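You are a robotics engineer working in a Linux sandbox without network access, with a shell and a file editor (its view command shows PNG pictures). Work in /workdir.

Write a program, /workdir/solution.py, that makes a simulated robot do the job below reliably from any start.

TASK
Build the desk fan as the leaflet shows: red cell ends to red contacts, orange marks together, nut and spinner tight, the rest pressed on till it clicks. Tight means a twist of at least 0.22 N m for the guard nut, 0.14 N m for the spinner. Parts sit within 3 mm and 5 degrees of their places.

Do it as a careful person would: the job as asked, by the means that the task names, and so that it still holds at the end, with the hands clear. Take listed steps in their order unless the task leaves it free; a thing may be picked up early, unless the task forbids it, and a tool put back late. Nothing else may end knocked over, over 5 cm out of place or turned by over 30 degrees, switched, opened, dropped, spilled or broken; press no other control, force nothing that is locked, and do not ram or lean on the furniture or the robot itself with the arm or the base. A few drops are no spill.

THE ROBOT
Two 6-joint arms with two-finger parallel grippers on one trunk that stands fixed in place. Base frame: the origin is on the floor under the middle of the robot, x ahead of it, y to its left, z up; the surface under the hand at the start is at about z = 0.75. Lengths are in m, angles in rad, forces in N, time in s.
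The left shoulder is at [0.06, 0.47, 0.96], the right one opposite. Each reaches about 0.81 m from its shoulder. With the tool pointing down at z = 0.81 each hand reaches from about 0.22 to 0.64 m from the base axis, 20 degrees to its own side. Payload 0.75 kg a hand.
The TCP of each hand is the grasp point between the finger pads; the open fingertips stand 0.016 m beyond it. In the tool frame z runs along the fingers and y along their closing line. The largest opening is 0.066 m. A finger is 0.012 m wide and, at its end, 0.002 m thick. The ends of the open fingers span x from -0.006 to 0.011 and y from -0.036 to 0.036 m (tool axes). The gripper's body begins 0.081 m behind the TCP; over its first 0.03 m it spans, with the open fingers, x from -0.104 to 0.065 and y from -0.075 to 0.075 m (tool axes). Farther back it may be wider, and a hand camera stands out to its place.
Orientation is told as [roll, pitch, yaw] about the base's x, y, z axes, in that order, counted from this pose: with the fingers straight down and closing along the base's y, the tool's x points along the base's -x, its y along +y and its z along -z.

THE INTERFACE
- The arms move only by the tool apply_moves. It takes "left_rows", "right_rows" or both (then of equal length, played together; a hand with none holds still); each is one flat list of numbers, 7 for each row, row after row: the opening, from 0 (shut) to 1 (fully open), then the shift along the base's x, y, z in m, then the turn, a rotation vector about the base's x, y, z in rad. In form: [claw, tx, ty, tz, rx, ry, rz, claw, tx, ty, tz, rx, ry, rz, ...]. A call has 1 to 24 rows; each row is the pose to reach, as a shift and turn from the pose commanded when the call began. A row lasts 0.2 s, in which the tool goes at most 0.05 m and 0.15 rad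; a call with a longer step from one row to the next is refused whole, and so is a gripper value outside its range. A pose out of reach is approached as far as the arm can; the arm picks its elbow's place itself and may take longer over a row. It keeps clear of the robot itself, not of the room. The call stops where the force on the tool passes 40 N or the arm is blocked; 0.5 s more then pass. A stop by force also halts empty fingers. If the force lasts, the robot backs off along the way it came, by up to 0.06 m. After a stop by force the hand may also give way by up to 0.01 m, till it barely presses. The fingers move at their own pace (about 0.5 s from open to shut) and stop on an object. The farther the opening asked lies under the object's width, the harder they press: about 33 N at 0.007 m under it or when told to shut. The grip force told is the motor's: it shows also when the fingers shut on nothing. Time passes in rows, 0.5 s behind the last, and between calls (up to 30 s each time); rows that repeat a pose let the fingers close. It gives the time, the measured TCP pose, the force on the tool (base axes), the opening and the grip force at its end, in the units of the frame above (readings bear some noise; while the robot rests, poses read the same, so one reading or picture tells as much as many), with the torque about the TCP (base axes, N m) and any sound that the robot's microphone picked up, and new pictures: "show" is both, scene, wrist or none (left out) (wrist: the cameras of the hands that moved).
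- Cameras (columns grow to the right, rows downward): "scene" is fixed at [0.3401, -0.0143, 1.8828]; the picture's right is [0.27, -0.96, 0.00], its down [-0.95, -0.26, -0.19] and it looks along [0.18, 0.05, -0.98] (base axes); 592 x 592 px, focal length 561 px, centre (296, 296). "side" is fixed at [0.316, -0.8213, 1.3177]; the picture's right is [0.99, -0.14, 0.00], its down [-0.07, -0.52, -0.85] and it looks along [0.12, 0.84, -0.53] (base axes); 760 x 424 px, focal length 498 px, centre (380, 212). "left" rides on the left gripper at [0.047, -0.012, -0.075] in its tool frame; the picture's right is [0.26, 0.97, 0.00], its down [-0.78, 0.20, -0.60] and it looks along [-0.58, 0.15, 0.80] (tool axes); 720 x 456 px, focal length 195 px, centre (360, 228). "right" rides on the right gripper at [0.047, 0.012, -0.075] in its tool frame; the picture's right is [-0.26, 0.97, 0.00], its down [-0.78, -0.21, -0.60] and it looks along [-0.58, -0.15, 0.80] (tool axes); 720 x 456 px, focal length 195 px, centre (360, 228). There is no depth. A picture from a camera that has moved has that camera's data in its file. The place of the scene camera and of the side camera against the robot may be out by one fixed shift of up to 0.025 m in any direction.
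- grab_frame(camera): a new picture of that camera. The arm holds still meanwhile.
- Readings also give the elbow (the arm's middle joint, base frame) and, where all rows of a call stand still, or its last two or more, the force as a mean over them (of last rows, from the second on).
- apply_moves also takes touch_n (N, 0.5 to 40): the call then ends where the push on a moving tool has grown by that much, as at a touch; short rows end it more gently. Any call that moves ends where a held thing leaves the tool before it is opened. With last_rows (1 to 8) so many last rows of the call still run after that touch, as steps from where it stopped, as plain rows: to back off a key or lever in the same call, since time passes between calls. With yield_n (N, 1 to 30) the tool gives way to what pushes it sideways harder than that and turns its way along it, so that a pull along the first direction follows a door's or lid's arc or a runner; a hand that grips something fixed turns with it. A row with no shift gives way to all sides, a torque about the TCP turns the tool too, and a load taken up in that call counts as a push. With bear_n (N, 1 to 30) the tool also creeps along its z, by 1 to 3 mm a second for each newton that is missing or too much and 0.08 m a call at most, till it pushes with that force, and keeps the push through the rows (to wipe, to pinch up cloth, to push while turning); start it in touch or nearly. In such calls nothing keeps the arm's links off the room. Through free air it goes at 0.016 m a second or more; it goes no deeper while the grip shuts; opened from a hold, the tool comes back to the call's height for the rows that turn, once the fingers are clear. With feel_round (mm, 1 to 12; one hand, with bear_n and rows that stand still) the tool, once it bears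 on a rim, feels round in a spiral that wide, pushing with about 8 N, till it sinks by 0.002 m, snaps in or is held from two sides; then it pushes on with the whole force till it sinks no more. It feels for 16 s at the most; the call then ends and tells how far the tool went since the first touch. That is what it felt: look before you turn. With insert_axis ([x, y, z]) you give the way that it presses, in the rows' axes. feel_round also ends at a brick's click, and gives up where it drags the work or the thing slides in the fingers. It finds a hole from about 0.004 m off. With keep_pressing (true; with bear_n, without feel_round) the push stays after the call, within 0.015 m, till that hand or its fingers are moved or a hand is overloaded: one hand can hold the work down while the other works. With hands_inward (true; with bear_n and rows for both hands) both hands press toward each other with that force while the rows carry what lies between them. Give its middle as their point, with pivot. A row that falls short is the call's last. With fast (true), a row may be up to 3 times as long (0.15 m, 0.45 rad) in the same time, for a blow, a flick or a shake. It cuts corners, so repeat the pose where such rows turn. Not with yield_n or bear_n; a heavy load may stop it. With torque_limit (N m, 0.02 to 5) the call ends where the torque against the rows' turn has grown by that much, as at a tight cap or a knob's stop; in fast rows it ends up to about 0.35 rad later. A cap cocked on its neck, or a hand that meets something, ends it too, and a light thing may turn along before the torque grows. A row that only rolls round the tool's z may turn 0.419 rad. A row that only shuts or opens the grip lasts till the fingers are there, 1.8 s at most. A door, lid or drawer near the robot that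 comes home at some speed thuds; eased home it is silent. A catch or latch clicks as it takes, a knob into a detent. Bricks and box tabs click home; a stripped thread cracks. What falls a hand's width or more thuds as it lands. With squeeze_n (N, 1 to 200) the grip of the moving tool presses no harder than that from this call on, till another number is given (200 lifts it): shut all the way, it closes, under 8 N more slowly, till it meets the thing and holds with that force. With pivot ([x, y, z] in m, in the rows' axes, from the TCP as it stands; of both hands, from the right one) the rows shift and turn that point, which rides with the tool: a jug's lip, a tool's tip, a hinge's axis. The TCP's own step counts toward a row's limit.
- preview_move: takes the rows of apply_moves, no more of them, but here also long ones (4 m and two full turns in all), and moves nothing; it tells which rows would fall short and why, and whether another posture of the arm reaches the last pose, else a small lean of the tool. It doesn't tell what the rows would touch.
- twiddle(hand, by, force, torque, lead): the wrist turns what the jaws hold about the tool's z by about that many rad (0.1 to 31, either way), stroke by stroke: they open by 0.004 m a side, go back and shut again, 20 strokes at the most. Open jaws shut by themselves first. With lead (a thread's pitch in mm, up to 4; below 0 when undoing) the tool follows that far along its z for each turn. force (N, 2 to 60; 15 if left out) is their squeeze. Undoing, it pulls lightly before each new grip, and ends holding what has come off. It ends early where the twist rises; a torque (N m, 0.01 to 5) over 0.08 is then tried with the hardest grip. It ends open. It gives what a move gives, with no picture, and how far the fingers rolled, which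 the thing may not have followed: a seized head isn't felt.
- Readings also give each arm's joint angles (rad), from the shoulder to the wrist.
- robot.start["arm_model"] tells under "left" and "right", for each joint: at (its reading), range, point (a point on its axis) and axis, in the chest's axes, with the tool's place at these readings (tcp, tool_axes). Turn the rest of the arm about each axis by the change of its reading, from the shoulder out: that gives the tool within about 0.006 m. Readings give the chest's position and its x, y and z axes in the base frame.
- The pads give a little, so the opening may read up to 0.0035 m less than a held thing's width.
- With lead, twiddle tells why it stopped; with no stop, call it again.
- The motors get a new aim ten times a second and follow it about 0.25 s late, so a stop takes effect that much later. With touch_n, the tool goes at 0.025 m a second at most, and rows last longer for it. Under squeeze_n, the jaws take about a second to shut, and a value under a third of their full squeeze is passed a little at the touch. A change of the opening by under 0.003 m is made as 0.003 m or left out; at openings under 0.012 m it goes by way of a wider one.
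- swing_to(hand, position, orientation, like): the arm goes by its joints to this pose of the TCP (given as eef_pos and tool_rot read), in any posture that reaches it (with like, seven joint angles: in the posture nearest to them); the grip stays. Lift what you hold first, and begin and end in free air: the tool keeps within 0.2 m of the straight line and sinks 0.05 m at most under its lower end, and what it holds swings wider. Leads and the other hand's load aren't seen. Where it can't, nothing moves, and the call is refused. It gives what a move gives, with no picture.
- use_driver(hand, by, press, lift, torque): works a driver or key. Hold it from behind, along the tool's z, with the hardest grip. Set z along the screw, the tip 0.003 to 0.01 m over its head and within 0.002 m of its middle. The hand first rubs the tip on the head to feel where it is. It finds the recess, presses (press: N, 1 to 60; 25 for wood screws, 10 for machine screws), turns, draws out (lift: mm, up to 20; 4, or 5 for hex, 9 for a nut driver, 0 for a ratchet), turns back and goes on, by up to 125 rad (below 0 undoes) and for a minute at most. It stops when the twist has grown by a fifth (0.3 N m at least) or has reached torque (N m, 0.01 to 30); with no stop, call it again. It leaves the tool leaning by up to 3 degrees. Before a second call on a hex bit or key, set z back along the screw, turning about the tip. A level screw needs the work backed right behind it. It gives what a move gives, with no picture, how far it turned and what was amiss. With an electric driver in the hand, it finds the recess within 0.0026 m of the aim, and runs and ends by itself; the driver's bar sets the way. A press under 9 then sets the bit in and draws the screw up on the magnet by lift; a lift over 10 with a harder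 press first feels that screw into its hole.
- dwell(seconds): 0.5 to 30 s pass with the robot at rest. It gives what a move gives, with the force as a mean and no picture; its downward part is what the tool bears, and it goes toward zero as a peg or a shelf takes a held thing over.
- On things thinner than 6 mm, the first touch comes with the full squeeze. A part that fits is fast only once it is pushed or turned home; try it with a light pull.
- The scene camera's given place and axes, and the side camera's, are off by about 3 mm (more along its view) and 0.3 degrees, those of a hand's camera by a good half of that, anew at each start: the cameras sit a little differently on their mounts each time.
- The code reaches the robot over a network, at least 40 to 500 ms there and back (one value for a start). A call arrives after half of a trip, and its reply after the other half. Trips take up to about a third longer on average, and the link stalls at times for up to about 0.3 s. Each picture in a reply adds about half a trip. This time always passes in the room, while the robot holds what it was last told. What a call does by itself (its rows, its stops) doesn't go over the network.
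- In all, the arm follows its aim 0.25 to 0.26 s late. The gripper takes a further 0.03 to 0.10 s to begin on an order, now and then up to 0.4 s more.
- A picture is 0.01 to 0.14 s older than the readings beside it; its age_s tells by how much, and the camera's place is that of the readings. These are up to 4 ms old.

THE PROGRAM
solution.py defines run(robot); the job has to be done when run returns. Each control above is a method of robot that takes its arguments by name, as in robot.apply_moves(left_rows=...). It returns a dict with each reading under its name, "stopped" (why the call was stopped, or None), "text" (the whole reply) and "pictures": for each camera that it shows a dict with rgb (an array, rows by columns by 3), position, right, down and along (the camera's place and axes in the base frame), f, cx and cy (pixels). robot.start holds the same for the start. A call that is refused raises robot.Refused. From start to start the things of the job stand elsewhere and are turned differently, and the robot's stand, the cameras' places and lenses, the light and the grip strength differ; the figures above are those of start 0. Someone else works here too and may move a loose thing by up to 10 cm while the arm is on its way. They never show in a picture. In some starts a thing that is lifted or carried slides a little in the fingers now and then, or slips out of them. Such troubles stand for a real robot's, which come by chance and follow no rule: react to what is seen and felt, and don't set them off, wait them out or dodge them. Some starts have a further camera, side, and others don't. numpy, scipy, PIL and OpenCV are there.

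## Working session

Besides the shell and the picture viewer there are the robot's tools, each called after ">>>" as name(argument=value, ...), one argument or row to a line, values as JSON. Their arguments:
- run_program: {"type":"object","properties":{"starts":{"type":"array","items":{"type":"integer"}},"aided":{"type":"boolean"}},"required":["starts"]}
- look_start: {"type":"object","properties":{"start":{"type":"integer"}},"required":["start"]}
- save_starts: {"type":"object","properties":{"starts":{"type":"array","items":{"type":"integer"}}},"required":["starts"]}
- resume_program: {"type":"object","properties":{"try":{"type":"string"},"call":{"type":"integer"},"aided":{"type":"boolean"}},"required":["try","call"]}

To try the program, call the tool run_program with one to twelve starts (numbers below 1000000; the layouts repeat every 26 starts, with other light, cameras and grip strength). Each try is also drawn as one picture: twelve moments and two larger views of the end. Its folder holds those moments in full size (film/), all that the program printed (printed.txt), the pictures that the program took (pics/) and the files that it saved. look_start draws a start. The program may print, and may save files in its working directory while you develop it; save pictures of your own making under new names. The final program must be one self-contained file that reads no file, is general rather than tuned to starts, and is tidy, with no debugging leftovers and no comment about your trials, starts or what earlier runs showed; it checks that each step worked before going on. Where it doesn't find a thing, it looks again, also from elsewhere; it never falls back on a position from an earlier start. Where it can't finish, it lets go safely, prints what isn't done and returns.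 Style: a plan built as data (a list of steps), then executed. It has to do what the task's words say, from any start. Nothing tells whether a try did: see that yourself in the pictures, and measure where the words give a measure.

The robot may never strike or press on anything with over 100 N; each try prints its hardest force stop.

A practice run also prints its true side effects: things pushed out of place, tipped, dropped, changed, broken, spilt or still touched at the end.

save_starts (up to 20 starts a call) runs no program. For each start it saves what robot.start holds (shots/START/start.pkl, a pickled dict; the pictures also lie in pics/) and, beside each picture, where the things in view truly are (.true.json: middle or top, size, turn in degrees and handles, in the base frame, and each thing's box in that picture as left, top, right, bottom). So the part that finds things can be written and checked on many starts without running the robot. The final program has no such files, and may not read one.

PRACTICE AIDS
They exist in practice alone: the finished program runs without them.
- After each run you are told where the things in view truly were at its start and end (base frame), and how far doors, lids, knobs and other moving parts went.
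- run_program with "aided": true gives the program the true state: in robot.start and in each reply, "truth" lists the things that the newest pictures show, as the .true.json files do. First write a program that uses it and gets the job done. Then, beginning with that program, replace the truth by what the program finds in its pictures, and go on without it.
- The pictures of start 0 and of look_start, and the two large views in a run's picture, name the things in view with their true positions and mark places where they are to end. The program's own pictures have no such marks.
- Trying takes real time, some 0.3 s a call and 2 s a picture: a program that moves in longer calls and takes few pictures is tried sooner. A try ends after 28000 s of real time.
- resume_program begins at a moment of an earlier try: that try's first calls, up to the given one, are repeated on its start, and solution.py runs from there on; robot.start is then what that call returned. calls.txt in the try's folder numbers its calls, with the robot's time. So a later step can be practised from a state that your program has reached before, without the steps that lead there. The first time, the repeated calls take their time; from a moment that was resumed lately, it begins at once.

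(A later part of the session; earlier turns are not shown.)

>>> run_program(
  starts=[1,2,7,13],
  aided=true,
)

```text
start 1: the program ran to its end; ended at 437 s after 260 calls; force stops 0; side effects: none; picture: runs/038_start1/film.png
truly, at the start (base frame, m): desk fan base middle [0.514, 0.0, 0.763], turned -90.0 degrees; deep guard middle [0.595, 0.165, 0.772], turned -90.0 degrees; propeller middle [0.504, -0.384, 0.761], turned -137.0 degrees; battery cell middle [0.331, 0.453, 0.759], turned -22.0 degrees; battery cell middle [0.567, 0.37, 0.759], turned -172.0 degrees; base lid middle [0.711, 0.365, 0.763], turned 158.0 degrees; speed wheel middle [0.271, 0.135, 0.759], turned -81.0 degrees; column middle [0.455, -0.134, 0.793], turned -145.0 degrees; motor pod middle [0.307, -0.257, 0.8], turned -8.0 degrees; guard nut middle [0.432, -0.237, 0.758], turned -151.0 degrees; spinner middle [0.348, -0.006, 0.758], turned -160.0 degrees; domed guard middle [0.583, -0.184, 0.771], turned -104.0 degrees; hub cap middle [0.57, 0.289, 0.759], turned -153.0 degrees; cell rest middle [0.463, 0.14, 0.754], turned -90.0 degrees; cell rest middle [0.463, 0.245, 0.754], turned -90.0 degrees
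truly, at the end (base frame, m): desk fan base middle [0.302, -0.013, 0.763], turned 180.0 degrees; deep guard middle [0.595, 0.165, 0.772], turned -90.0 degrees; propeller middle [0.504, -0.384, 0.761], turned -137.0 degrees; battery cell middle [0.308, 0.259, 0.759], turned -40.0 degrees; battery cell middle [0.567, 0.37, 0.759], turned -172.0 degrees; base lid middle [0.711, 0.365, 0.763], turned 158.0 degrees; speed wheel middle [0.271, 0.135, 0.759], turned -81.0 degrees; column middle [0.455, -0.134, 0.793], turned -145.0 degrees; motor pod middle [0.307, -0.257, 0.8], turned -8.0 degrees; guard nut middle [0.432, -0.237, 0.758], turned -151.0 degrees; spinner middle [0.384, 0.132, 0.758], turned -140.0 degrees; domed guard middle [0.583, -0.184, 0.771], turned -104.0 degrees; hub cap middle [0.57, 0.289, 0.759], turned -153.0 degrees
first cell: it found no way there; nothing moved
first cell: it found no way there; nothing moved
first cell: it found no way there; nothing moved
first cell: it found no way there; nothing moved
first cell: it found no way there; nothing moved
first cell: it found no way there; nothing moved
first cell: it found no way there; nothing moved
Not done: first cell, second cell, lid, speed wheel, column, motor pod, deep guard, guard nut, propeller, spinner, domed guard, hub cap
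calls 253 sim 436.7 wall 708 cpu 21

start 2: the program ran to its end; ended at 1137 s after 665 calls; force stops 0; side effects: none; picture: runs/038_start2/film.png
truly, at the start (base frame, m): desk fan base middle [0.493, -0.052, 0.763], turned -90.0 degrees; deep guard middle [0.605, 0.138, 0.772], turned -56.0 degrees; propeller middle [0.486, -0.469, 0.761], turned -160.0 degrees; battery cell middle [0.441, -0.182, 0.759], turned 135.0 degrees; battery cell middle [0.343, 0.151, 0.759], turned 78.0 degrees; base lid middle [0.668, 0.338, 0.763], turned -175.0 degrees; speed wheel middle [0.406, 0.392, 0.759], turned -95.0 degrees; column middle [0.488, -0.272, 0.793], turned 24.0 degrees; motor pod middle [0.33, -0.183, 0.8], turned 52.0 degrees; guard nut middle [0.318, -0.305, 0.758], turned 127.0 degrees; spinner middle [0.369, -0.001, 0.758], turned 158.0 degrees; domed guard middle [0.612, -0.224, 0.771], turned -92.0 degrees; hub cap middle [0.409, 0.155, 0.759], turned -16.0 degrees; cell rest middle [0.463, 0.09, 0.754], turned -90.0 degrees; cell rest middle [0.463, 0.195, 0.754], turned -90.0 degrees
truly, at the end (base frame, m): desk fan base middle [0.293, -0.045, 0.763], turned -63.0 degrees; deep guard middle [0.294, -0.044, 0.895], turned -25.0 degrees; propeller middle [0.292, -0.045, 0.907], turned 130.0 degrees; battery cell middle [0.328, -0.027, 0.764], turned -62.0 degrees; battery cell middle [0.26, -0.061, 0.764], turned -63.0 degrees; base lid middle [0.293, -0.045, 0.783], turned -63.0 degrees; speed wheel middle [0.315, -0.085, 0.79], turned -16.0 degrees; column middle [0.294, -0.044, 0.798], turned -179.0 degrees; motor pod middle [0.294, -0.044, 0.88], turned 178.0 degrees; guard nut middle [0.294, -0.044, 0.884],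 turned -100.0 degrees; spinner middle [0.294, -0.044, 0.928], turned 73.0 degrees; domed guard middle [0.294, -0.044, 0.933], turned -53.0 degrees; hub cap middle [0.294, -0.044, 0.956], turned 30.0 degrees
first cell: the fingers missed the first cell
deep guard: the fingers missed the deep guard
deep guard: the fingers missed the deep guard
The fan is built.
calls 665 sim 1137.4 wall 1647 cpu 35

start 7: the program ran to its end; ended at 389 s after 267 calls; force stops 0; side effects: df lid is still touched; picture: runs/038_start7/film.png
truly, at the start (base frame, m): desk fan base middle [0.514, 0.0, 0.763], turned -90.0 degrees; deep guard middle [0.574, 0.176, 0.772], turned -92.0 degrees; propeller middle [0.552, -0.365, 0.761], turned -169.0 degrees; battery cell middle [0.334, 0.141, 0.762], turned -45.0 degrees; battery cell middle [0.308, 0.342, 0.759], turned -71.0 degrees; base lid middle [0.722, 0.369, 0.763], turned -22.0 degrees; speed wheel middle [0.477, 0.284, 0.759], turned -92.0 degrees; column middle [0.474, -0.244, 0.793], turned 119.0 degrees; motor pod middle [0.351, -0.096, 0.8], turned -129.0 degrees; guard nut middle [0.498, -0.509, 0.758], turned 138.0 degrees; spinner middle [0.471, -0.109, 0.758], turned -13.0 degrees; domed guard middle [0.643, -0.18, 0.771], turned -89.0 degrees; hub cap middle [0.338, 0.487, 0.759], turned -35.0 degrees; cell rest middle [0.363, 0.15, 0.754], turned -98.0 degrees; cell rest middle [0.463, 0.14, 0.754], turned -90.0 degrees
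truly, at the end (base frame, m): desk fan base middle [0.293, -0.013, 0.763], turned -51.0 degrees; deep guard middle [0.554, 0.084, 0.772], turned -92.0 degrees; propeller middle [0.552, -0.365, 0.761], turned -169.0 degrees; battery cell middle [0.264, -0.036, 0.764], turned -52.0 degrees; battery cell middle [0.323, 0.012, 0.764], turned -52.0 degrees; base lid middle [0.058, 0.246, 0.998], turned -106.0 degrees; speed wheel middle [0.477, 0.284, 0.759], turned -92.0 degrees; column middle [0.474, -0.244, 0.793], turned 119.0 degrees; motor pod middle [0.331, -0.195, 0.8], turned -130.0 degrees; guard nut middle [0.498, -0.509, 0.758], turned 138.0 degrees; spinner middle [0.471, -0.109, 0.758], turned -13.0 degrees; domed guard middle [0.643, -0.18, 0.771], turned -89.0 degrees; hub cap middle [0.338, 0.487, 0.759], turned -35.0 degrees; cell rest middle [0.363, 0.15, 0.754], turned -98.0 degrees
first cell: the first cell lies askew
first cell: the first cell lies askew
second cell: the second cell lies askew
lid: it found no way there; nothing moved
lid: it found no way there; nothing moved
lid: it found no way there; nothing moved
lid: it found no way there; nothing moved
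lid: it found no way there; nothing moved
lid: it found no way there; nothing moved
lid: it found no way there; nothing moved
left arm: it found no way there; nothing moved
Not done: lid, speed wheel, column, motor pod, deep guard, guard nut, propeller, spinner, domed guard, hub cap
calls 259 sim 389.2 wall 673 cpu 18

start 13: the program ran to its end; ended at 927 s after 649 calls; force stops 0; side effects: none; picture: runs/038_start13/film.png
truly, at the start (base frame, m): desk fan base middle [0.48, -0.049, 0.763], turned -91.0 degrees; deep guard middle [0.535, 0.17, 0.772], turned -89.0 degrees; propeller middle [0.712, -0.326, 0.761], turned -98.0 degrees; battery cell middle [0.287, 0.131, 0.759], turned 15.0 degrees; battery cell middle [0.288, 0.048, 0.759], turned -28.0 degrees; base lid middle [0.588, 0.397, 0.763], turned 131.0 degrees; speed wheel middle [0.352, 0.36, 0.759], turned 37.0 degrees; column middle [0.382, -0.21, 0.793], turned -60.0 degrees; motor pod middle [0.332, -0.035, 0.8], turned -18.0 degrees; guard nut middle [0.365, -0.363, 0.758], turned -45.0 degrees; spinner middle [0.547, -0.422, 0.758], turned -178.0 degrees; domed guard middle [0.524, -0.219, 0.771], turned -94.0 degrees; hub cap middle [0.333, 0.222, 0.759], turned -5.0 degrees; cell rest middle [0.413, 0.09, 0.754], turned -90.0 degrees; cell rest middle [0.413, 0.195, 0.754], turned -90.0 degrees
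truly, at the end (base frame, m): desk fan base middle [0.303, -0.026, 0.763], turned -52.0 degrees; deep guard middle [0.304, -0.025, 0.895], turned -130.0 degrees; propeller middle [0.307, -0.024, 0.907], turned -69.0 degrees; battery cell middle [0.334, -0.002, 0.764], turned -53.0 degrees; battery cell middle [0.274, -0.048, 0.764], turned -53.0 degrees; base lid middle [0.303, -0.026, 0.783], turned -51.0 degrees; speed wheel middle [0.333, -0.061, 0.79], turned 20.0 degrees; column middle [0.304, -0.025, 0.798], turned -53.0 degrees; motor pod middle [0.304, -0.025, 0.88], turned -32.0 degrees; guard nut middle [0.304, -0.025, 0.884], turned -47.0 degrees; spinner middle [0.304, -0.025, 0.928], turned -135.0 degrees; domed guard middle [0.304, -0.025, 0.933], turned -61.0 degrees; hub cap middle [0.304, -0.025, 0.956], turned -19.0 degrees; cell rest middle [0.413, 0.195, 0.754], turned -90.0 degrees
second cell: the second cell lies askew
The fan is built.
calls 649 sim 926.7 wall 1466 cpu 37
```

```bash
cd /workdir; dev/S 038_start2; dev/S 038_start13
```

```text
#### /workdir/runs/038_start2
3 overview missing ['base', 'cell1', 'cell2', 'lid'] -> []
27 == base t=75|28 take spinner l 1.3 55/0/0/4 > 33/0/0/9|42 refit spinner 0.38 [-0.2 0.7 -1. 0.5 0.5 -0.] vs truth [-2.2 12. -0.5]|54 take base r 5.0 54/0/0/-96 > 55/0/0/19
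79 == first cell t=167|80 take cell1 l 4.3 42/-8/6/-125 > 50/0/0/119|92 TROUBLE the fingers missed the first cell|98 adopt cap 1.06 [408.4 211.8 750.] tilt 0 [-3.6 13.8 0.] [(0, 51.0)]|98 take cell1 l 4.3 41/1/1/-126 > 50/0/0/119|101 refit cell1 0.88 [-18.7 16.7 4.3 0.4 -0.1 -2.6] vs truth [-18.8 26.4 3.7]|110 refit cell1 0.81 [-2.3 -9.8 -4. 0.6 -0.1 0.6] vs truth [-3.4 12.8 -0.5]|113 hover err [-0.3 -0.5 -0.] [(150, 180.0)]|118 laid [0.8 -0.9 0.1]|125 inspect cell1 [0.6 -0.1 1.2] err [-0.6 -0.4 -0.1] ['snap']
126 == second cell t=255|127 take cell2 r 3.9 48/0/0/-97 > 49/0/0/-120|142 hover err [-0.5 -0.6 -0.9] [(1, -180.0)]|147 laid [1.2 -0.6 0.1]|154 inspect cell2 [0.1 -1. 1.] err [1.1 -0.5 -1.] ['snap']
155 == lid t=301|156 take lid l 2.1 61/16/4/12 > 53/14/-9/-32|173 hover err [0.5 -0.3 0.2] [(0, 180.0)]|175 refit base None [0. 0. 0. 0. 0. 0.] vs truth [-2.7 12.7 0.4]|175 hover err [0.1 0.5 -0.4] [(0, 180.0)]|180 laid [0.4 0.7 0.4]|185 inspect lid [1.5 0.7 0.5] err [-0.3 1.5 -0.3] []|185 tamp|187 inspect lid [1.6 0.7 0.5] err [-0.5 1.6 -0.3] []|198 inspect lid [1.8 -0.2 0.5] err [-0.4 1.7 -0.2] ['snap']
199 == speed wheel t=368|200 take wheel l 1.7 35/0/0/-1 > 52/0/0/-17|212 hover err [1. -0.6 -2.6] [(2, -135.0)]|216 laid [0.9 0.8 0.3]|223 inspect wheel [0.5 -2.6 1.4] err [0.3 -0.5 -2.4] ['snap']
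224 == column t=403|225 take column r 1.3 48/0/0/6 > 53/0/0/2|241 hover err [-0.1 0.1 -0.3] [(0, 65.0)]|246 laid [1. 1.3 0.2]|253 inspect column [0.7 -0.7 0.2] err [0.4 0.1 -0.7] ['snap']
254 == motor pod t=449|255 take pod r 0.0 40/0/0/-2 > 53/0/0/2|267 hover err [0.7 -0.2 -0.6] [(0, 61.0)]|269 hover err [1.1 0.5 -0.1] [(1, 61.0)]|277 laid [1.2 1.4 0.5]|285 inspect pod [0.6 -1.3 0.5] err [0.5 0.4 -1.3] ['snap']
286 == deep guard t=489|287 take deep l 0.6 56/0/0/89 > 49/0/0/31|298 TROUBLE the fingers missed the deep guard|305 take deep l 0.7 56/0/0/89 > 49/0/0/31|315 TROUBLE the fingers missed the deep guard|322 take deep l 0.7 56/0/0/-79 > 50/0/0/-25|338 refit base None [0. 0. 0. 0. 0. 0.] vs truth [-1.5 13.3 0.]|338 hover err [-0.5 -0.9 2.1] [(1, -138.0)]|340 refit base None [0. 0. 0. 0. 0. 0.] vs truth [-1.5 13.3 0.]|340 hover err [-0.7 -1.3 1.2] [(0, -138.0)]|348 laid [0.5 0.2 0.6]|353 inspect deep [0.5 0.4 0.4] err [-0.1 0. 0.4] []
354 == guard nut t=619|355 take nut r 2.1 31/0/0/5 > 53/0/0/3|369 refit nut 0.33 [0. 0.1 0.2 0.1 -0.1 -0.] vs truth [-2.1 13. 1.8]|369 hover err [-0.6 -0.3 1.6] [(3, 157.0)]|373 laid [0.4 8.1 0.2]|379 inspect nut [0.3 8.1 1.6] err [-0. 0.1 0.1] []|457 tighten True 0.6|462 inspect nut [0.3 1.4 1.3] err [0.1 0.3 1.4] []
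463 == propeller t=810|464 take prop r 0.0 43/0/0/6 > 51/0/0/3|478 hover err [-2.4 0.4 0.3] [(1, -96.0)]|480 hover err [-1.7 0.9 -0.6] [(0, -96.0)]|484 laid [0.6 0.4 0.2]|490 inspect prop [0.1 -0.4 0.4] err [-1.6 1.4 -0.4] []
491 == spinner t=849|492 take spinner l 2.7 33/4/7/58 > 54/8/0/-3|507 hover err [1.3 -0.6 -1.3] [(1, -155.0)]|511 laid [0.5 7.6 0.3]|517 inspect spinner [0.4 6. 1.1] err [0.6 -0.1 -1.] []|549 refit base 0.74 [-3.4 -0.7 -0. 0. -0. 7.] vs truth [-2.4 12.3 0.4]|598 tighten True 0.49|603 inspect spinner [0.1 -0.7 1.6] err [0.5 0.2 -0.7] []
604 == domed guard t=1044|605 take dome r 1.5 61/8/1/5 > 50/8/0/3|619 refit base None [0. 0. 0. 0. 0. 0.] vs truth [-2.7 14. 0.3]|619 hover err [1. -0.8 0.8] [(0, -53.0)]|621 refit base None [0. 0. 0. 0. 0. 0.] vs truth [-2.7 14. 0.3]|621 hover err [0.4 -0.3 1.4] [(1, -53.0)]|625 laid [0.4 1. 0.4]|633 inspect dome [1.3 -0.6 0.1] err [-0.7 -1. -1.1] ['snap']
634 == hub cap t=1087|639 adopt cap 0.98 [408.5 212.6 750.] tilt 0 [-3.5 14.6 0.] [(0, 51.0)]|639 take cap l 5.3 43/8/0/3 > 55/8/0/-4|651 hover err [1.2 0.6 0.7] [(0, 30.0)]|656 laid [0.3 2.1 0.5]|663 inspect cap [0.3 0.5 0.5] err [0.3 0. 0.5] ['snap']|
#### /workdir/runs/038_start13
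3 overview missing ['base', 'cell1', 'cell2', 'lid'] -> []
26 == base t=70|27 take cell1 l 2.0 49/6/8/-32 > 36/1/10/-3|52 take pod r 1.6 51/0/0/-3 > 38/0/0/3|79 take base r 1.6 54/0/0/51 > 50/0/0/13
101 == first cell t=171|102 take cell1 l 3.1 35/6/0/-3 > 57/7/-4/-26|118 hover err [1.2 0.7 -0.4] [(2, -40.0)]|123 laid [1.1 0.5 0.4]|130 inspect cell1 [0.5 0.5 1.7] err [1. 0.6 0.5] ['snap']
131 == second cell t=214|132 adopt dome 1.01 [568. -254.7 792.] tilt 180 [-1. -1.7 42.] [(0, -96.0)]|132 take cell2 l 3.1 42/-1/1/-70 > 54/0/0/-19|144 hover err [0.8 0.1 -0.6] [(1, -40.0)]|152 laid [2. 7.2 0.5]|160 refit cell2 0.84 [0. -0.5 8.4 -6. -7.5 -0.2] vs truth [9. -6.7 -0.3]|160 TROUBLE the second cell lies askew|166 take cell2 l 4.8 54/13/5/-19 > 54/0/0/-20|179 hover err [0.9 0.1 -0.2] [(1, -39.0)]|184 laid [0.8 0.6 0.5]|191 inspect cell2 [0.1 -0.5 0.2] err [0.8 -0.2 -0.5] ['snap']
192 == lid t=286|193 take lid l 0.5 54/0/0/-49 > 55/0/0/66|206 hover err [-0.3 -0. -0.5] [(0, -39.0)]|208 hover err [-0.6 -0.4 -0.5] [(0, -38.0)]|212 laid [0.9 0.9 0.3]|219 inspect lid [0.8 -0.3 0.1] err [0.7 0.4 -0.3] ['snap']
220 == speed wheel t=321|221 take wheel l 2.7 33/6/5/38 > 59/8/1/7|233 hover err [0.3 -0.9 -0.8] [(1, 29.0)]|244 laid [4.3 7.7 1.4]|252 inspect wheel [0.7 -3.2 2.8] err [0.4 0. -3.2] ['snap']
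253 == column t=359|254 take column r 1.3 42/0/0/-3 > 52/0/0/-3|269 hover err [-0.6 0.2 0.2] [(0, -37.0)]|274 laid [0.7 1.6 0.2]|281 inspect column [1.1 -1.4 1.7] err [-0.9 -0.5 -1.4] ['snap']
282 == motor pod t=399|283 take pod r 0.0 38/0/0/-7 > 52/0/0/-3|295 hover err [1.1 1.2 -0.] [(1, -16.0)]|297 hover err [1. 1. -1.1] [(0, -16.0)]|301 laid [0.6 0.8 0.1]|309 inspect pod [0.9 -1.6 0.7] err [0.6 0.5 -1.6] ['snap']
310 == deep guard t=434|311 take deep l 0.1 53/0/0/31 > 51/0/0/27|326 hover err [1.1 0.2 0.1] [(0, -115.0)]|328 hover err [1.2 0.3 0.6] [(0, -115.0)]|332 laid [0.6 0.1 0.1]|337 inspect deep [0.2 -0. 0.1] err [0.1 -0.9 -0.] []
338 == guard nut t=474|339 take nut r 2.1 33/0/0/-2 > 52/0/0/-2|354 refit nut 0.36 [-0. -0.3 -0.1 -1.3 -0.1 -0.] vs truth [9.6 -8. 1.5]|354 hover err [0.7 -0.6 0.7] [(2, -20.0)]|359 laid [0.2 9.4 0.2]|365 inspect nut [0.6 8. 0.3] err [-0.3 -0.4 -0.] []|442 tighten True 0.53|447 inspect nut [1.1 1. 1.] err [1. -0.1 1.] []
448 == propeller t=641|449 take prop r 2.6 67/31/-7/-12 > 51/32/-1/-2|463 refit base None [0. 0. 0. 0. 0. 0.] vs truth [8.3 -7.3 0.8]|463 hover err [-1.1 -0. 0.3] [(0, -61.0)]|465 hover err [-1.6 -0.1 1.4] [(1, -61.0)]|469 laid [0.1 0.6 0.2]|474 inspect prop [0.2 -0.4 0.5] err [-1.9 0.2 -0.4] []
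475 == spinner t=675|476 take spinner r 1.6 50/0/0/-5 > 51/0/0/-3|490 hover err [0.2 1.9 -1.7] [(1, -125.0)]|495 laid [0.4 7. 0.2]|501 refit spinner 0.38 [0.4 0.2 0. -0.1 0.9 -0.] vs truth [9.8 -7.7 2.1]|501 inspect spinner [0.5 7.7 1.7] err [-0.8 0.1 0.7] []|579 tighten True 0.44|584 inspect spinner [0.5 -1.1 1.7] err [0.1 0.4 -1.1] []
585 == domed guard t=837|589 adopt dome 0.88 [577.9 -261. 750.] tilt 0 [8.9 -8. 0.] [(0, -96.0)]|589 take dome r 0.4 56/8/-1/-8 > 51/8/0/-5|602 refit base None [0. 0. 0. 0. 0. 0.] vs truth [9.7 -7.3 0.9]|602 hover err [0.3 0.5 0.1] [(1, -61.0)]|604 refit base None [0. 0. 0. 0. 0. 0.] vs truth [9.7 -7.3 0.9]|604 hover err [0.4 0.4 2.3] [(1, -61.0)]|608 laid [0.6 1. 0.2]|616 inspect dome [2.5 -0.4 0.2] err [-1.2 -2.1 -0.9] ['snap']
617 == hub cap t=877|618 take cap l 4.8 38/8/1/8 > 56/8/0/2|632 hover err [0.6 1.2 0.5] [(1, -20.0)]|637 laid [1. 1.3 0.6]|644 inspect cap [0.5 -0.1 0.8] err [0.4 0.1 -0.1] ['snap']|
```

View /workdir/runs/038_start2/film.png

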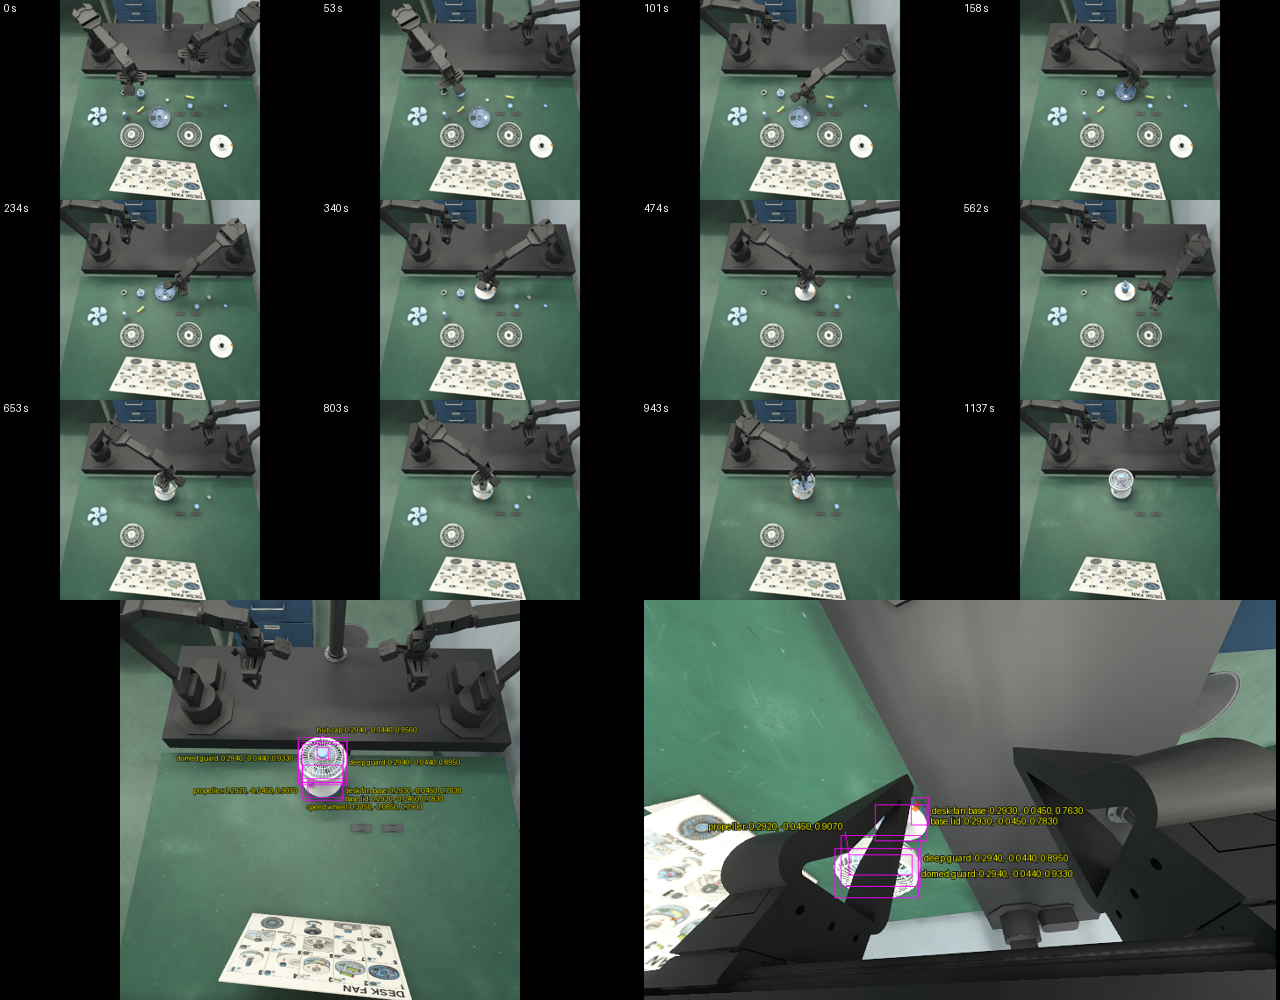

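```bash
cd /workdir && cat > dev/R <<'EOF'
#!/bin/bash
# R run from to : log lines of these calls
d=$(ls -d /workdir/runs/${1}* | tail -1)
awk -v a=$2 -v b=$3 '/^[0-9]/{n=$1} n>=a&&n<=b' $d/log.txt | grep -v grab_frame | sed 's/ \[[0-9.]*s\]$//; s/  */ /g; s/\[ /[/g; s/, /,/g; s/ t=[0-9.]*//; s/\.0\([],]\)/\1/g' | cut -c1-${W:-200}
EOF
chmod +x dev/R; dev/R 038_start2 80 93; echo; dev/R 038_start2 288 299
```

```text
 @ 80 take cell1 l 4.3 42/-8/6/-125 > 50/0/0/119
 # look 80 base:78 cell1:71 cell2:72 lid:92 wheel:80 column:50 pod:72 deep:86 nut:81 prop:92 spinner:77 dome:90 cap:95
81 r=(24,[66,-132.1,-144.7,186.7,-0.8,0.2,21.9]) -> p=[129.5,-105.1,1021.3] F=[2.3,12.9,3.6] Mz=0.01 w=66.1 g=0.0 
82 r=(8,[66,-62.2,-135.1,-5.5,-1,-0,18.3]) -> p=[66.7,-240.2,1021.1] F=[0,9,2] Mz=-0.01 w=66.1 g=0.1 
83 l=(24,[66,265.7,-68.3,1.4,8.7,6.1,159.7]) -> p=[328.5,145.5,1018.2] F=[-7.9,9.6,-4.8] Mz=-0.02 w=65.5 g=0.1 
84 l=(12,[66,14.8,3.5,-211,0.9,0.6,6.2]) -> p=[343.5,148.9,811] F=[0.9,1.2,5.2] Mz=-0.06 w=65.5 g=0.1 
 # tool moved [-0.1 -0.8 0. -0.1 -0.1 -0. ]
 # refit cell1 0.86 [-0.3 0.3 -0.7 -0.8 0.2 0.3] vs truth [-3.1 13.7 -0.6]
 # look 85 cell1:86 wheel:75 spinner:67 cap:86
86 l=(1,[32,0,0,0,0,0,0]) -> p=[343.6,148.8,810.6] F=[2.4,-2.1,3.6] Mz=-0.03 w=31.5 g=0.0 
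87 swing_to -> p=[344.7,143,793.5] F=[-3.6,3.4,-1.4] Mz=0.08 w=31.5 g=0.1 
88 swing_to -> p=[344.9,144.6,790.9] F=[1.6,-1.7,4.9] Mz=-0.02 w=31.5 g=0.2 
89 swing_to -> p=[344.2,149.2,784.6] F=[1.8,-1.8,4.2] Mz=-0.05 w=31.5 g=0.2 
 # settled [0.7 0.9 0.2 -0.2 0.2 0.2]
90 swing_to -> p=[352.7,147.1,781.2] F=[-1.7,3.6,20.8] Mz=-0.07 w=31.5 g=0.0 
91 swing_to -> p=[355.5,147.9,766.8] F=[2,2.8,21.3] Mz=0.06 w=31.5 g=0.5 
92 l=(1,[0,0,0,0,0,0,0]) squeeze_n=200 -> p=[361.4,148.3,765.8] F=[5.6,-1.6,13.8] Mz=0.03 w=0.0 g=22.6 
 @ 92 TROUBLE the fingers missed the first cell
93 l=(3,[0,21,-3.6,19.7,-2.7,-2.8,1.2]) -> p=[361.6,148.7,766.1] F=[-0.1,0.5,-1.9] Mz=0.0 w=0.0 g=23.2 

288 r=(24,[66,-243.2,-231.1,63.1,-3.8,1.6,28.3]) -> p=[64.6,-239.3,1020.3] F=[0.5,8.9,2.2] Mz=-0.03 w=66.1 g=0.0 
289 l=(24,[66,394.5,-81.2,4.4,2.9,-3.3,-26.6]) -> p=[457.6,131.8,1019.7] F=[-15.5,12.1,-5.7] Mz=0.04 w=65.8 g=0.1 
290 l=(24,[66,83.4,38.2,-132.1,0.9,-0,-4.9]) -> p=[541,170.8,891.2] F=[1.6,-0.8,5.2] Mz=0.01 w=65.8 g=0.0 
291 l=(6,[66,0.4,-0.2,-51.5,-0,0,-0.2]) -> p=[541,170.9,840.6] F=[2.4,-1,3.8] Mz=-0.01 w=65.8 g=0.0 
 # tool moved [0.2 -0.5 0.2 -0. 0. 0. ]
 # refit deep 0.85 [-0.1 -0.1 0. 0. 0. 0. ] vs truth [-2.8 13.9 -0. ]
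 # look 292 base:65 lid:81 column:55 pod:58 deep:85 nut:83 prop:52 spinner:48 dome:74 cap:87
293 l=(1,[17,0,0,0,0,0,0]) -> p=[540.4,171.1,838.1] F=[-10.1,6.8,2.4] Mz=-0.01 w=16.8 g=0.1 
294 swing_to -> p=[540.4,162.2,832.5] F=[-8.5,4.7,2.9] Mz=-0.03 w=16.8 g=0.0 
295 swing_to -> p=[540.4,164.5,821.9] F=[1.2,-1.4,4.1] Mz=0.04 w=16.8 g=0.1 
296 swing_to -> p=[540,168.5,813] F=[-2.3,1.1,3.1] Mz=0.0 w=16.8 g=0.0 
 # settled [0.1 0.5 -0.1 0.3 -0.3 0.3]
297 swing_to -> p=[540,168.3,792.5] F=[1.2,-0.9,3.6] Mz=0.0 w=16.8 g=0.0 
298 l=(1,[0,0,0,0,0,0,0]) squeeze_n=200 -> p=[540.5,169,791.9] F=[3.9,-2.2,4.5] Mz=0.0 w=1.0 g=32.7 
 @ 298 TROUBLE the fingers missed the deep guard
299 l=(3,[0,2.8,-2.9,11.2,-0.6,-1,0.1]) -> p=[540.3,169.3,792.3] F=[-5.3,4.3,-1.7] Mz=0.01 w=1.0 g=33.4 
```

```bash
cd /workdir && dev/S 038_start1/ | cut -c1-900; dev/S 038_start7 | cut -c1-1500
```

```text
#### /workdir/runs/038_start1/b0004.pkl

#### /workdir/runs/038_start1/b0006.pkl

#### /workdir/runs/038_start1/b0008.pkl

#### /workdir/runs/038_start1/b0010.pkl

#### /workdir/runs/038_start1/b0012.pkl

#### /workdir/runs/038_start1/b0014.pkl

#### /workdir/runs/038_start1/b0018.pkl

#### /workdir/runs/038_start1/b0020.pkl

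#### /workdir/runs/038_start1/b0022.pkl

#### /workdir/runs/038_start1/b0024.pkl

#### /workdir/runs/038_start1/b0026.pkl

#### /workdir/runs/038_start1/b0028.pkl

#### /workdir/runs/038_start1/b0033.pkl

#### /workdir/runs/038_start1/b0041.pkl

#### /workdir/runs/038_start1/b0043.pkl

#### /workdir/runs/038_start1/b0053.pkl

#### /workdir/runs/038_start1/b0054.pkl

#### /workdir/runs/038_start1/b0056.pkl

#### /workdir/runs/038_start1/b0064.pkl

#### /workdir/runs/038_start1/b0066.pkl

#### /workdir/runs/038_start1/b0075.pkl

#### /workdir/runs/038_start1/b0077.pkl

#### /workdir/runs/038_start1/b0079.pkl

#### /workdir/runs/038_start1/b0087.pkl

#### /workdir/runs/038_start1/b0090.pkl

#### /workdir/runs/038_start1/b0099.pkl

#### /workdir/runs/038_start1/b0102.pkl

#### /workdir/runs/038_start1/b0104.pkl

#### /workdir/runs/038_start1/b0112.pkl

#### /workdir/runs/038_start1/b0115.pkl

#### /workdir/runs/038_start1/b0125.pkl

#### /workdir/runs/038_start1/b0128.pkl

#### /workdir/runs/038_start1/b0130.pkl

#### /workdir/runs/038_start1/b0138.pkl

#### /workdir/runs/038_start1/b0141.pkl

#### /workdir/runs/038_start1/b0151.pkl

#### /workdir/runs/038_start1/b0154.pkl

#### /workdir/runs/038_start1/b0156.pkl

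#### /workdir/runs/038_start1/b0164.pkl

#### /workdir/runs/038_start1/b0167.pkl

#### /workdir/runs/038_start1/b0177.pkl

#### /workdir/runs/038_start1/b0180.pkl

#### /workdir/runs/038_start1/b0182.pkl

#### /workdir/runs/038_start1/b0190.pkl

#### /workdir/runs/038_start1/b0193.pkl

#### /workdir/runs/038_start1/b0203.pkl

#### /workdir/runs/038_start1/b0206.pkl

#### /workdir/runs/038_start1/b0208.pkl

#### /workdir/runs/038_start1/b0216.pkl

#### /workdir/runs/038_start1/b0219.pkl

#### /workdir/runs/038_start1/b0229.pkl

#### /workdir/runs/038_start1/b0232.pkl

#### /workdir/runs/038_start1/b0234.pkl

#### /workdir/runs/038_start1/b0242.pkl

#### /workdir/runs/038_start1/b0245.pkl

#### /workdir/runs/038_start1/calls.txt

#### /workdir/runs/038_start1/ck_138.90_0.3671_0.0695.pkl

#### /workdir/runs/038_start1/ck_74.40_0.0509_0.5877.pkl

#### /workdir/runs/038_start1/film

#### /workdir/runs/038_start1/film.png

#### /workdir/runs/038_start1/log.txt

#### /workdir/runs/038_start1/pics

#### /workdir/runs/038_start1/printed.txt

#### /workdir/runs/038_start1/solution.py

#### /workdir/runs/038_start1/v0004.jpg

#### /workdir/runs/038_start1/v0006.jpg

#### /workdir/runs/038_start1/v0008.jpg

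#### /workdir/runs/038_start1/v0010.jpg

#### /workdir/runs/038_start1/v0012.jpg

#### /workdir/runs/038_start1/v0014.jpg

#### /workdir/runs/038_start1/v0018.jpg

#### /workdir/runs/038_start1/v0020.jpg

#### /workdir/runs/038_start1/v0022.jpg

#### /workdir/runs/038_start1/v0024.jpg

#### /workdir/runs/038_start1/v0026.jpg

#### /workdir/runs/038_start1/v0028.jpg

#### /workdir/runs/038_start1/v0033.jpg

#### /workdir/runs/038_start1/v0041.jpg

#### /workdir/runs/038_start1/v0043.jpg

#### /workdir/runs/038_start1/v0053.jpg

#### /workdir/runs/038_start1/v0054.jpg

#### /workdir/runs/038_start1/v0056.jpg

#### /workdir/runs/038_start1/v0064.jpg

#### /workdir/runs/038_start1/v0066.jpg

#### /workdir/runs/038_start1/v0075.jpg

#### /workdir/runs/038_start1/v0077.jpg

#### /workdir/runs/038_start1/v0079.jpg

#### /workdir/runs/038_start1/v0087.jpg

#### /workdir/runs/038_start1/v0090.jpg

#### /workdir/runs/038_start1/v0099.jpg

#### /workdir/runs/038_start1/v0102.jpg

#### /workdir/runs/038_start1/v0104.jpg

#### /workdir/runs/038_start1/v0112.jpg

#### /workdir/runs/038_start1/v0115.jpg

#### /workdir/runs/038_start1/v0125.jpg

#### /workdir/runs/038_start1/v0128.jpg

#### /workdir/runs/038_start1/v0130.jpg

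#### /workdir/runs/038_start1/v0138.jpg

#### /workdir/runs/038_start1/v0141.jpg

#### /workdir/runs/038_start1/v0151.jpg

#### /workdir/runs/038_start1/v0154.jpg

#### /workdir/runs/038_start1/v0156.jpg

#### /workdir/runs/038_start1/v0164.jpg

#### /workdir/runs/038_start1/v0167.jpg

#### /workdir/runs/038_start1/v0177.jpg

#### /workdir/runs/038_start1/v0180.jpg

#### /workdir/runs/038_start1/v0182.jpg

#### /workdir/runs/038_start1/v0190.jpg

#### /workdir/runs/038_start1/v0193.jpg

#### /workdir/runs/038_start1/v0203.jpg

#### /workdir/runs/038_start1/v0206.jpg

#### /workdir/runs/038_start1/v0208.jpg

#### /workdir/runs/038_start1/v0216.jpg

#### /workdir/runs/038_start1/v0219.jpg

#### /workdir/runs/038_start1/v0229.jpg

#### /workdir/runs/038_start1/v0232.jpg

#### /workdir/runs/038_start1/v0234.jpg

#### /workdir/runs/038_start1/v0242.jpg

#### /workdir/runs/038_start1/v0245.jpg

#### /workdir/runs/038_start7
4 overview missing ['base', 'cell1', 'cell2', 'lid'] -> []
28 == base t=74|29 take pod r 0.5 48/0/0/1 > 39/0/0/-6|51 take base r 6.5 63/23/8/18 > 51/24/-3/-6
74 == first cell t=124|75 take cell1 l 3.2 44/4/0/-5 > 56/0/0/-17|89 hover err [0.4 -0.4 -0.5] [(5, -51.0)]|97 laid [1.6 5.3 0.4]|105 refit cell1 0.82 [2.2 -2.7 8.9 -7.2 -5.8 0.4] vs truth [8.6 -6.9 0.4]|105 TROUBLE the first cell lies askew|111 take cell1 l 5.0 56/9/-3/-17 > 56/0/0/-17|124 hover err [0.4 -0.6 -0.4] [(1, -51.0)]|132 laid [1.7 4.9 0.7]|140 refit cell1 0.8 [0.2 -0.2 9.9 -7.3 -5.6 0.4] vs truth [8.9 -6.6 0.6]|140 TROUBLE the first cell lies askew|146 take cell1 l 5.0 56/9/-3/-16 > 56/0/0/-16|159 hover err [0.8 -0.9 -0.4] [(2, -52.0)]|164 laid [0.6 0.2 0.1]|171 inspect cell1 [0.1 -0.3 0.8] err [0.3 0.6 -0.3] ['snap']
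172 == second cell t=261|173 take cell2 l 2.9 29/0/0/43 > 54/0/0/-8|185 hover err [1.5 -0.2 -0.4] [(1, -53.0)]|193 laid [1.7 5. 0.8]|201 refit cell2 0.83 [0. -0. 9.2 -7. -5.3 0.4] vs truth [8.6 -5.9 0.7]|201 TROUBLE the second cell lies askew|207 take cell2 l 4.7 54/12/9/-7 > 54/0/0/-8|220 hover err [0.8 -0.1 -1.] [(10, -53.0)]|225 laid [0.5 0.5 0.2]|232 inspect cell2 [0.4 -0.6 0.6] err [1. 0.1 -0.6] ['snap']
233 == lid t=341|234 take lid l 3.8 67/32/2/3 > 54/30/-12/-19|247 hover err [-0.4 0.6 5.3] [(4, -52.0)]|249 refit base None [-0. 0.1 0. 0. -0. 0.] vs truth [8.8 -6.7 0.4]|249 hover err [-0.1 -0.1 0.2] [(0, -51.0)]|249 REFUSED swing_to it found no way there; nothing moved|251 REFUSED swing_to it found no way there; nothing moved|252 REFUSED swing_to it found no way there; nothing moved|253 REFUSED swing_to it found no way there; nothing moved|254 REFUSED swing_to it found no way there; nothing moved|255 REFUSED swing_to it found no way there; nothing moved|256 REFUSED swing_to it found no way there; nothing moved|257 REFUSED swing_to it found no way there; nothing moved|grep: /workdir/runs/038_start1/b0004.pkl/log.txt: Not a directory
grep: /workdir/runs/038_start1/b0006.pkl/log.txt: Not a directory
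grep: /workdir/runs/038_start1/b0008.pkl/log.txt: Not a directory
grep: /workdir/runs/038_start1/b0010.pkl/log.txt: Not a directory
grep: /workdir/runs/038_start1/b0012.pkl/log.txt: Not a directory
grep: /workdir/runs/038_start1/b0014.pkl/log.txt: Not a directory
grep: /workdir/runs/038_start1/b0018.pkl/log.txt: Not a directory
grep: /workdir/runs/038_start1/b0020.pkl/log.txt: Not a directory
grep: /workdir/runs/038_start1/b0022.pkl/log.txt: Not a directory
grep: /workdir/runs/038_start1/b0024.pkl/log.txt: Not a directory
grep: /workdir/runs/038_start1/b0026.pkl/log.txt: Not a directory
grep: /workdir/runs/038_start1/b0028.pkl/log.txt: Not a directory
grep: /workdir/runs/038_start1/b0033.pkl/log.txt: Not a directory
grep: /workdir/runs/038_start1/b0041.pkl/log.txt: Not a directory
grep: /workdir/runs/038_start1/b0043.pkl/log.txt: Not a directory
grep: /workdir/runs/038_start1/b0053.pkl/log.txt: Not a directory
grep: /workdir/runs/038_start1/b0054.pkl/log.txt: Not a directory
grep: /workdir/runs/038_start1/b0056.pkl/log.txt: Not a directory
grep: /workdir/runs/038_start1/b0064.pkl/log.txt: Not a directory
grep: /workdir/runs/038_start1/b0066.pkl/log.txt: Not a directory
grep: /workdir/runs/038_start1/b0075.pkl/log.txt: Not a directory
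grep: /workdir/runs/038_start1/b0077.pkl/log.txt: Not a directory
grep: /workdir/runs/038_start1/b0079.pkl/log.txt: Not a directory
grep: /workdir/runs/038_start1/b0087.pkl/log.txt: Not a directory
grep: /workdir/runs/038_start1/b0090.pkl/log.txt: Not a directory
grep: /workdir/runs/038_start1/b0099.pkl/log.txt: Not a directory
grep: /workdir/runs/038_start1/b0102.pkl/log.txt: Not a directory
grep: /workdir/runs/038_start1/b0104.pkl/log.txt: Not a directory
grep: /workdir/runs/038_start1/b0112.pkl/log.txt: Not a directory
grep: /workdir/runs/038_start1/b0115.pkl/log.txt: Not a directory
grep: /workdir/runs/038_start1/b0125.pkl/log.txt: Not a directory
grep: /workdir/runs/038_start1/b0128.pkl/log.txt: Not a directory
grep: /workdir/runs/038_start1/b0130.pkl/log.txt: Not a directory
grep: /workdir/runs/038_start1/b0138.pkl/log.txt: Not a directory
grep: /workdir/runs/038_start1/b0141.pkl/log.txt: Not a directory
grep: /workdir/runs/038_start1/b0151.pkl/log.txt: Not a directory
grep: /workdir/runs/038_start1/b0154.pkl/log.txt: Not a directory
grep: /workdir/runs/038_start1/b0156.pkl/log.txt: Not a directory
grep: /workdir/runs/038_start1/b0164.pkl/log.txt: Not a directory
grep: /workdir/runs/038_start1/b0167.pkl/log.txt: Not a directory
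grep: /workdir/runs/038_start1/b0177.pkl/log.txt: Not a directory
grep: /workdir/runs/038_start1/b0180.pkl/log.txt: Not a directory
grep: /workdir/runs/038_start1/b0182.pkl/log.txt: Not a directory
grep: /workdir/runs/038_start1/b0190.pkl/log.txt: Not a directory
grep: /workdir/runs/038_start1/b0193.pkl/log.txt: Not a directory
grep: /workdir/runs/038_start1/b0203.pkl/log.txt: Not a directory
grep: /workdir/runs/038_start1/b0206.pkl/log.txt: Not a directory
grep: /workdir/runs/038_start1/b0208.pkl/log.txt: Not a directory
grep: /workdir/runs/038_start1/b0216.pkl/log.txt: Not a directory
grep: /workdir/runs/038_start1/b0219.pkl/log.txt: Not a directory
grep: /workdir/runs/038_start1/b0229.pkl/log.txt: Not a directory
grep: /workdir/runs/038_start1/b0232.pkl/log.txt: Not a directory
grep: /workdir/runs/038_start1/b0234.pkl/log.txt: Not a directory
grep: /workdir/runs/038_start1/b0242.pkl/log.txt: Not a directory
grep: /workdir/runs/038_start1/b0245.pkl/log.txt: Not a directory
grep: /workdir/runs/038_start1/calls.txt/log.txt: Not a directory
grep: /workdir/runs/038_start1/ck_138.90_0.3671_0.0695.pkl/log.txt: Not a directory
grep: /workdir/runs/038_start1/ck_74.40_0.0509_0.5877.pkl/log.txt: Not a directory
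grep: /workdir/runs/038_start1/film/log.txt: No such file or directory
grep: /workdir/runs/038_start1/film.png/log.txt: Not a directory
grep: /workdir/runs/038_start1/log.txt/log.txt: Not a directory
grep: /workdir/runs/038_start1/pics/log.txt: No such file or directory
grep: /workdir/runs/038_start1/printed.txt/log.txt: Not a directory
grep: /workdir/runs/038_start1/solution.py/log.txt: Not a directory
grep: /workdir/runs/038_start1/v0004.jpg/log.txt: Not a directory
grep: /workdir/runs/038_start1/v0006.jpg/log.txt: Not a directory
grep: /workdir/runs/038_start1/v0008.jpg/log.txt: Not a directory
grep: /workdir/runs/038_start1/v0010.jpg/log.txt: Not a directory
grep: /workdir/runs/038_start1/v0012.jpg/log.txt: Not a directory
grep: /workdir/runs/038_start1/v0014.jpg/log.txt: Not a directory
grep: /workdir/runs/038_start1/v0018.jpg/log.txt: Not a directory
grep: /workdir/runs/038_start1/v0020.jpg/log.txt: Not a directory
grep: /workdir/runs/038_start1/v0022.jpg/log.txt: Not a directory
grep: /workdir/runs/038_start1/v0024.jpg/log.txt: Not a directory
grep: /workdir/runs/038_start1/v0026.jpg/log.txt: Not a directory
grep: /workdir/runs/038_start1/v0028.jpg/log.txt: Not a directory
grep: /workdir/runs/038_start1/v0033.jpg/log.txt: Not a directory
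grep: /workdir/runs/038_start1/v0041.jpg/log.txt: Not a directory
grep: /workdir/runs/038_start1/v0043.jpg/log.txt: Not a directory
grep: /workdir/runs/038_start1/v0053.jpg/log.txt: Not a directory
grep: /workdir/runs/038_start1/v0054.jpg/log.txt: Not a directory
grep: /workdir/runs/038_start1/v0056.jpg/log.txt: Not a directory
grep: /workdir/runs/038_start1/v0064.jpg/log.txt: Not a directory
grep: /workdir/runs/038_start1/v0066.jpg/log.txt: Not a directory
grep: /workdir/runs/038_start1/v0075.jpg/log.txt: Not a directory
grep: /workdir/runs/038_start1/v0077.jpg/log.txt: Not a directory
grep: /workdir/runs/038_start1/v0079.jpg/log.txt: Not a directory
grep: /workdir/runs/038_start1/v0087.jpg/log.txt: Not a directory
grep: /workdir/runs/038_start1/v0090.jpg/log.txt: Not a directory
grep: /workdir/runs/038_start1/v0099.jpg/log.txt: Not a directory
grep: /workdir/runs/038_start1/v0102.jpg/log.txt: Not a directory
grep: /workdir/runs/038_start1/v0104.jpg/log.txt: Not a directory
grep: /workdir/runs/038_start1/v0112.jpg/log.txt: Not a directory
grep: /workdir/runs/038_start1/v0115.jpg/log.txt: Not a directory
grep: /workdir/runs/038_start1/v0125.jpg/log.txt: Not a directory
grep: /workdir/runs/038_start1/v0128.jpg/log.txt: Not a directory
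grep: /workdir/runs/038_start1/v0130.jpg/log.txt: Not a directory
grep: /workdir/runs/038_start1/v0138.jpg/log.txt: Not a directory
grep: /workdir/runs/038_start1/v0141.jpg/log.txt: Not a directory
grep: /workdir/runs/038_start1/v0151.jpg/log.txt: Not a directory
grep: /workdir/runs/038_start1/v0154.jpg/log.txt: Not a directory
grep: /workdir/runs/038_start1/v0156.jpg/log.txt: Not a directory
grep: /workdir/runs/038_start1/v0164.jpg/log.txt: Not a directory
grep: /workdir/runs/038_start1/v0167.jpg/log.txt: Not a directory
grep: /workdir/runs/038_start1/v0177.jpg/log.txt: Not a directory
grep: /workdir/runs/038_start1/v0180.jpg/log.txt: Not a directory
grep: /workdir/runs/038_start1/v0182.jpg/log.txt: Not a directory
grep: /workdir/runs/038_start1/v0190.jpg/log.txt: Not a directory
grep: /workdir/runs/038_start1/v0193.jpg/log.txt: Not a directory
grep: /workdir/runs/038_start1/v0203.jpg/log.txt: Not a directory
grep: /workdir/runs/038_start1/v0206.jpg/log.txt: Not a directory
grep: /workdir/runs/038_start1/v0208.jpg/log.txt: Not a directory
grep: /workdir/runs/038_start1/v0216.jpg/log.txt: Not a directory
grep: /workdir/runs/038_start1/v0219.jpg/log.txt: Not a directory
grep: /workdir/runs/038_start1/v0229.jpg/log.txt: Not a directory
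grep: /workdir/runs/038_start1/v0232.jpg/log.txt: Not a directory
grep: /workdir/runs/038_start1/v0234.jpg/log.txt: Not a directory
grep: /workdir/runs/038_start1/v0242.jpg/log.txt: Not a directory
grep: /workdir/runs/038_start1/v0245.jpg/log.txt: Not a directory
```

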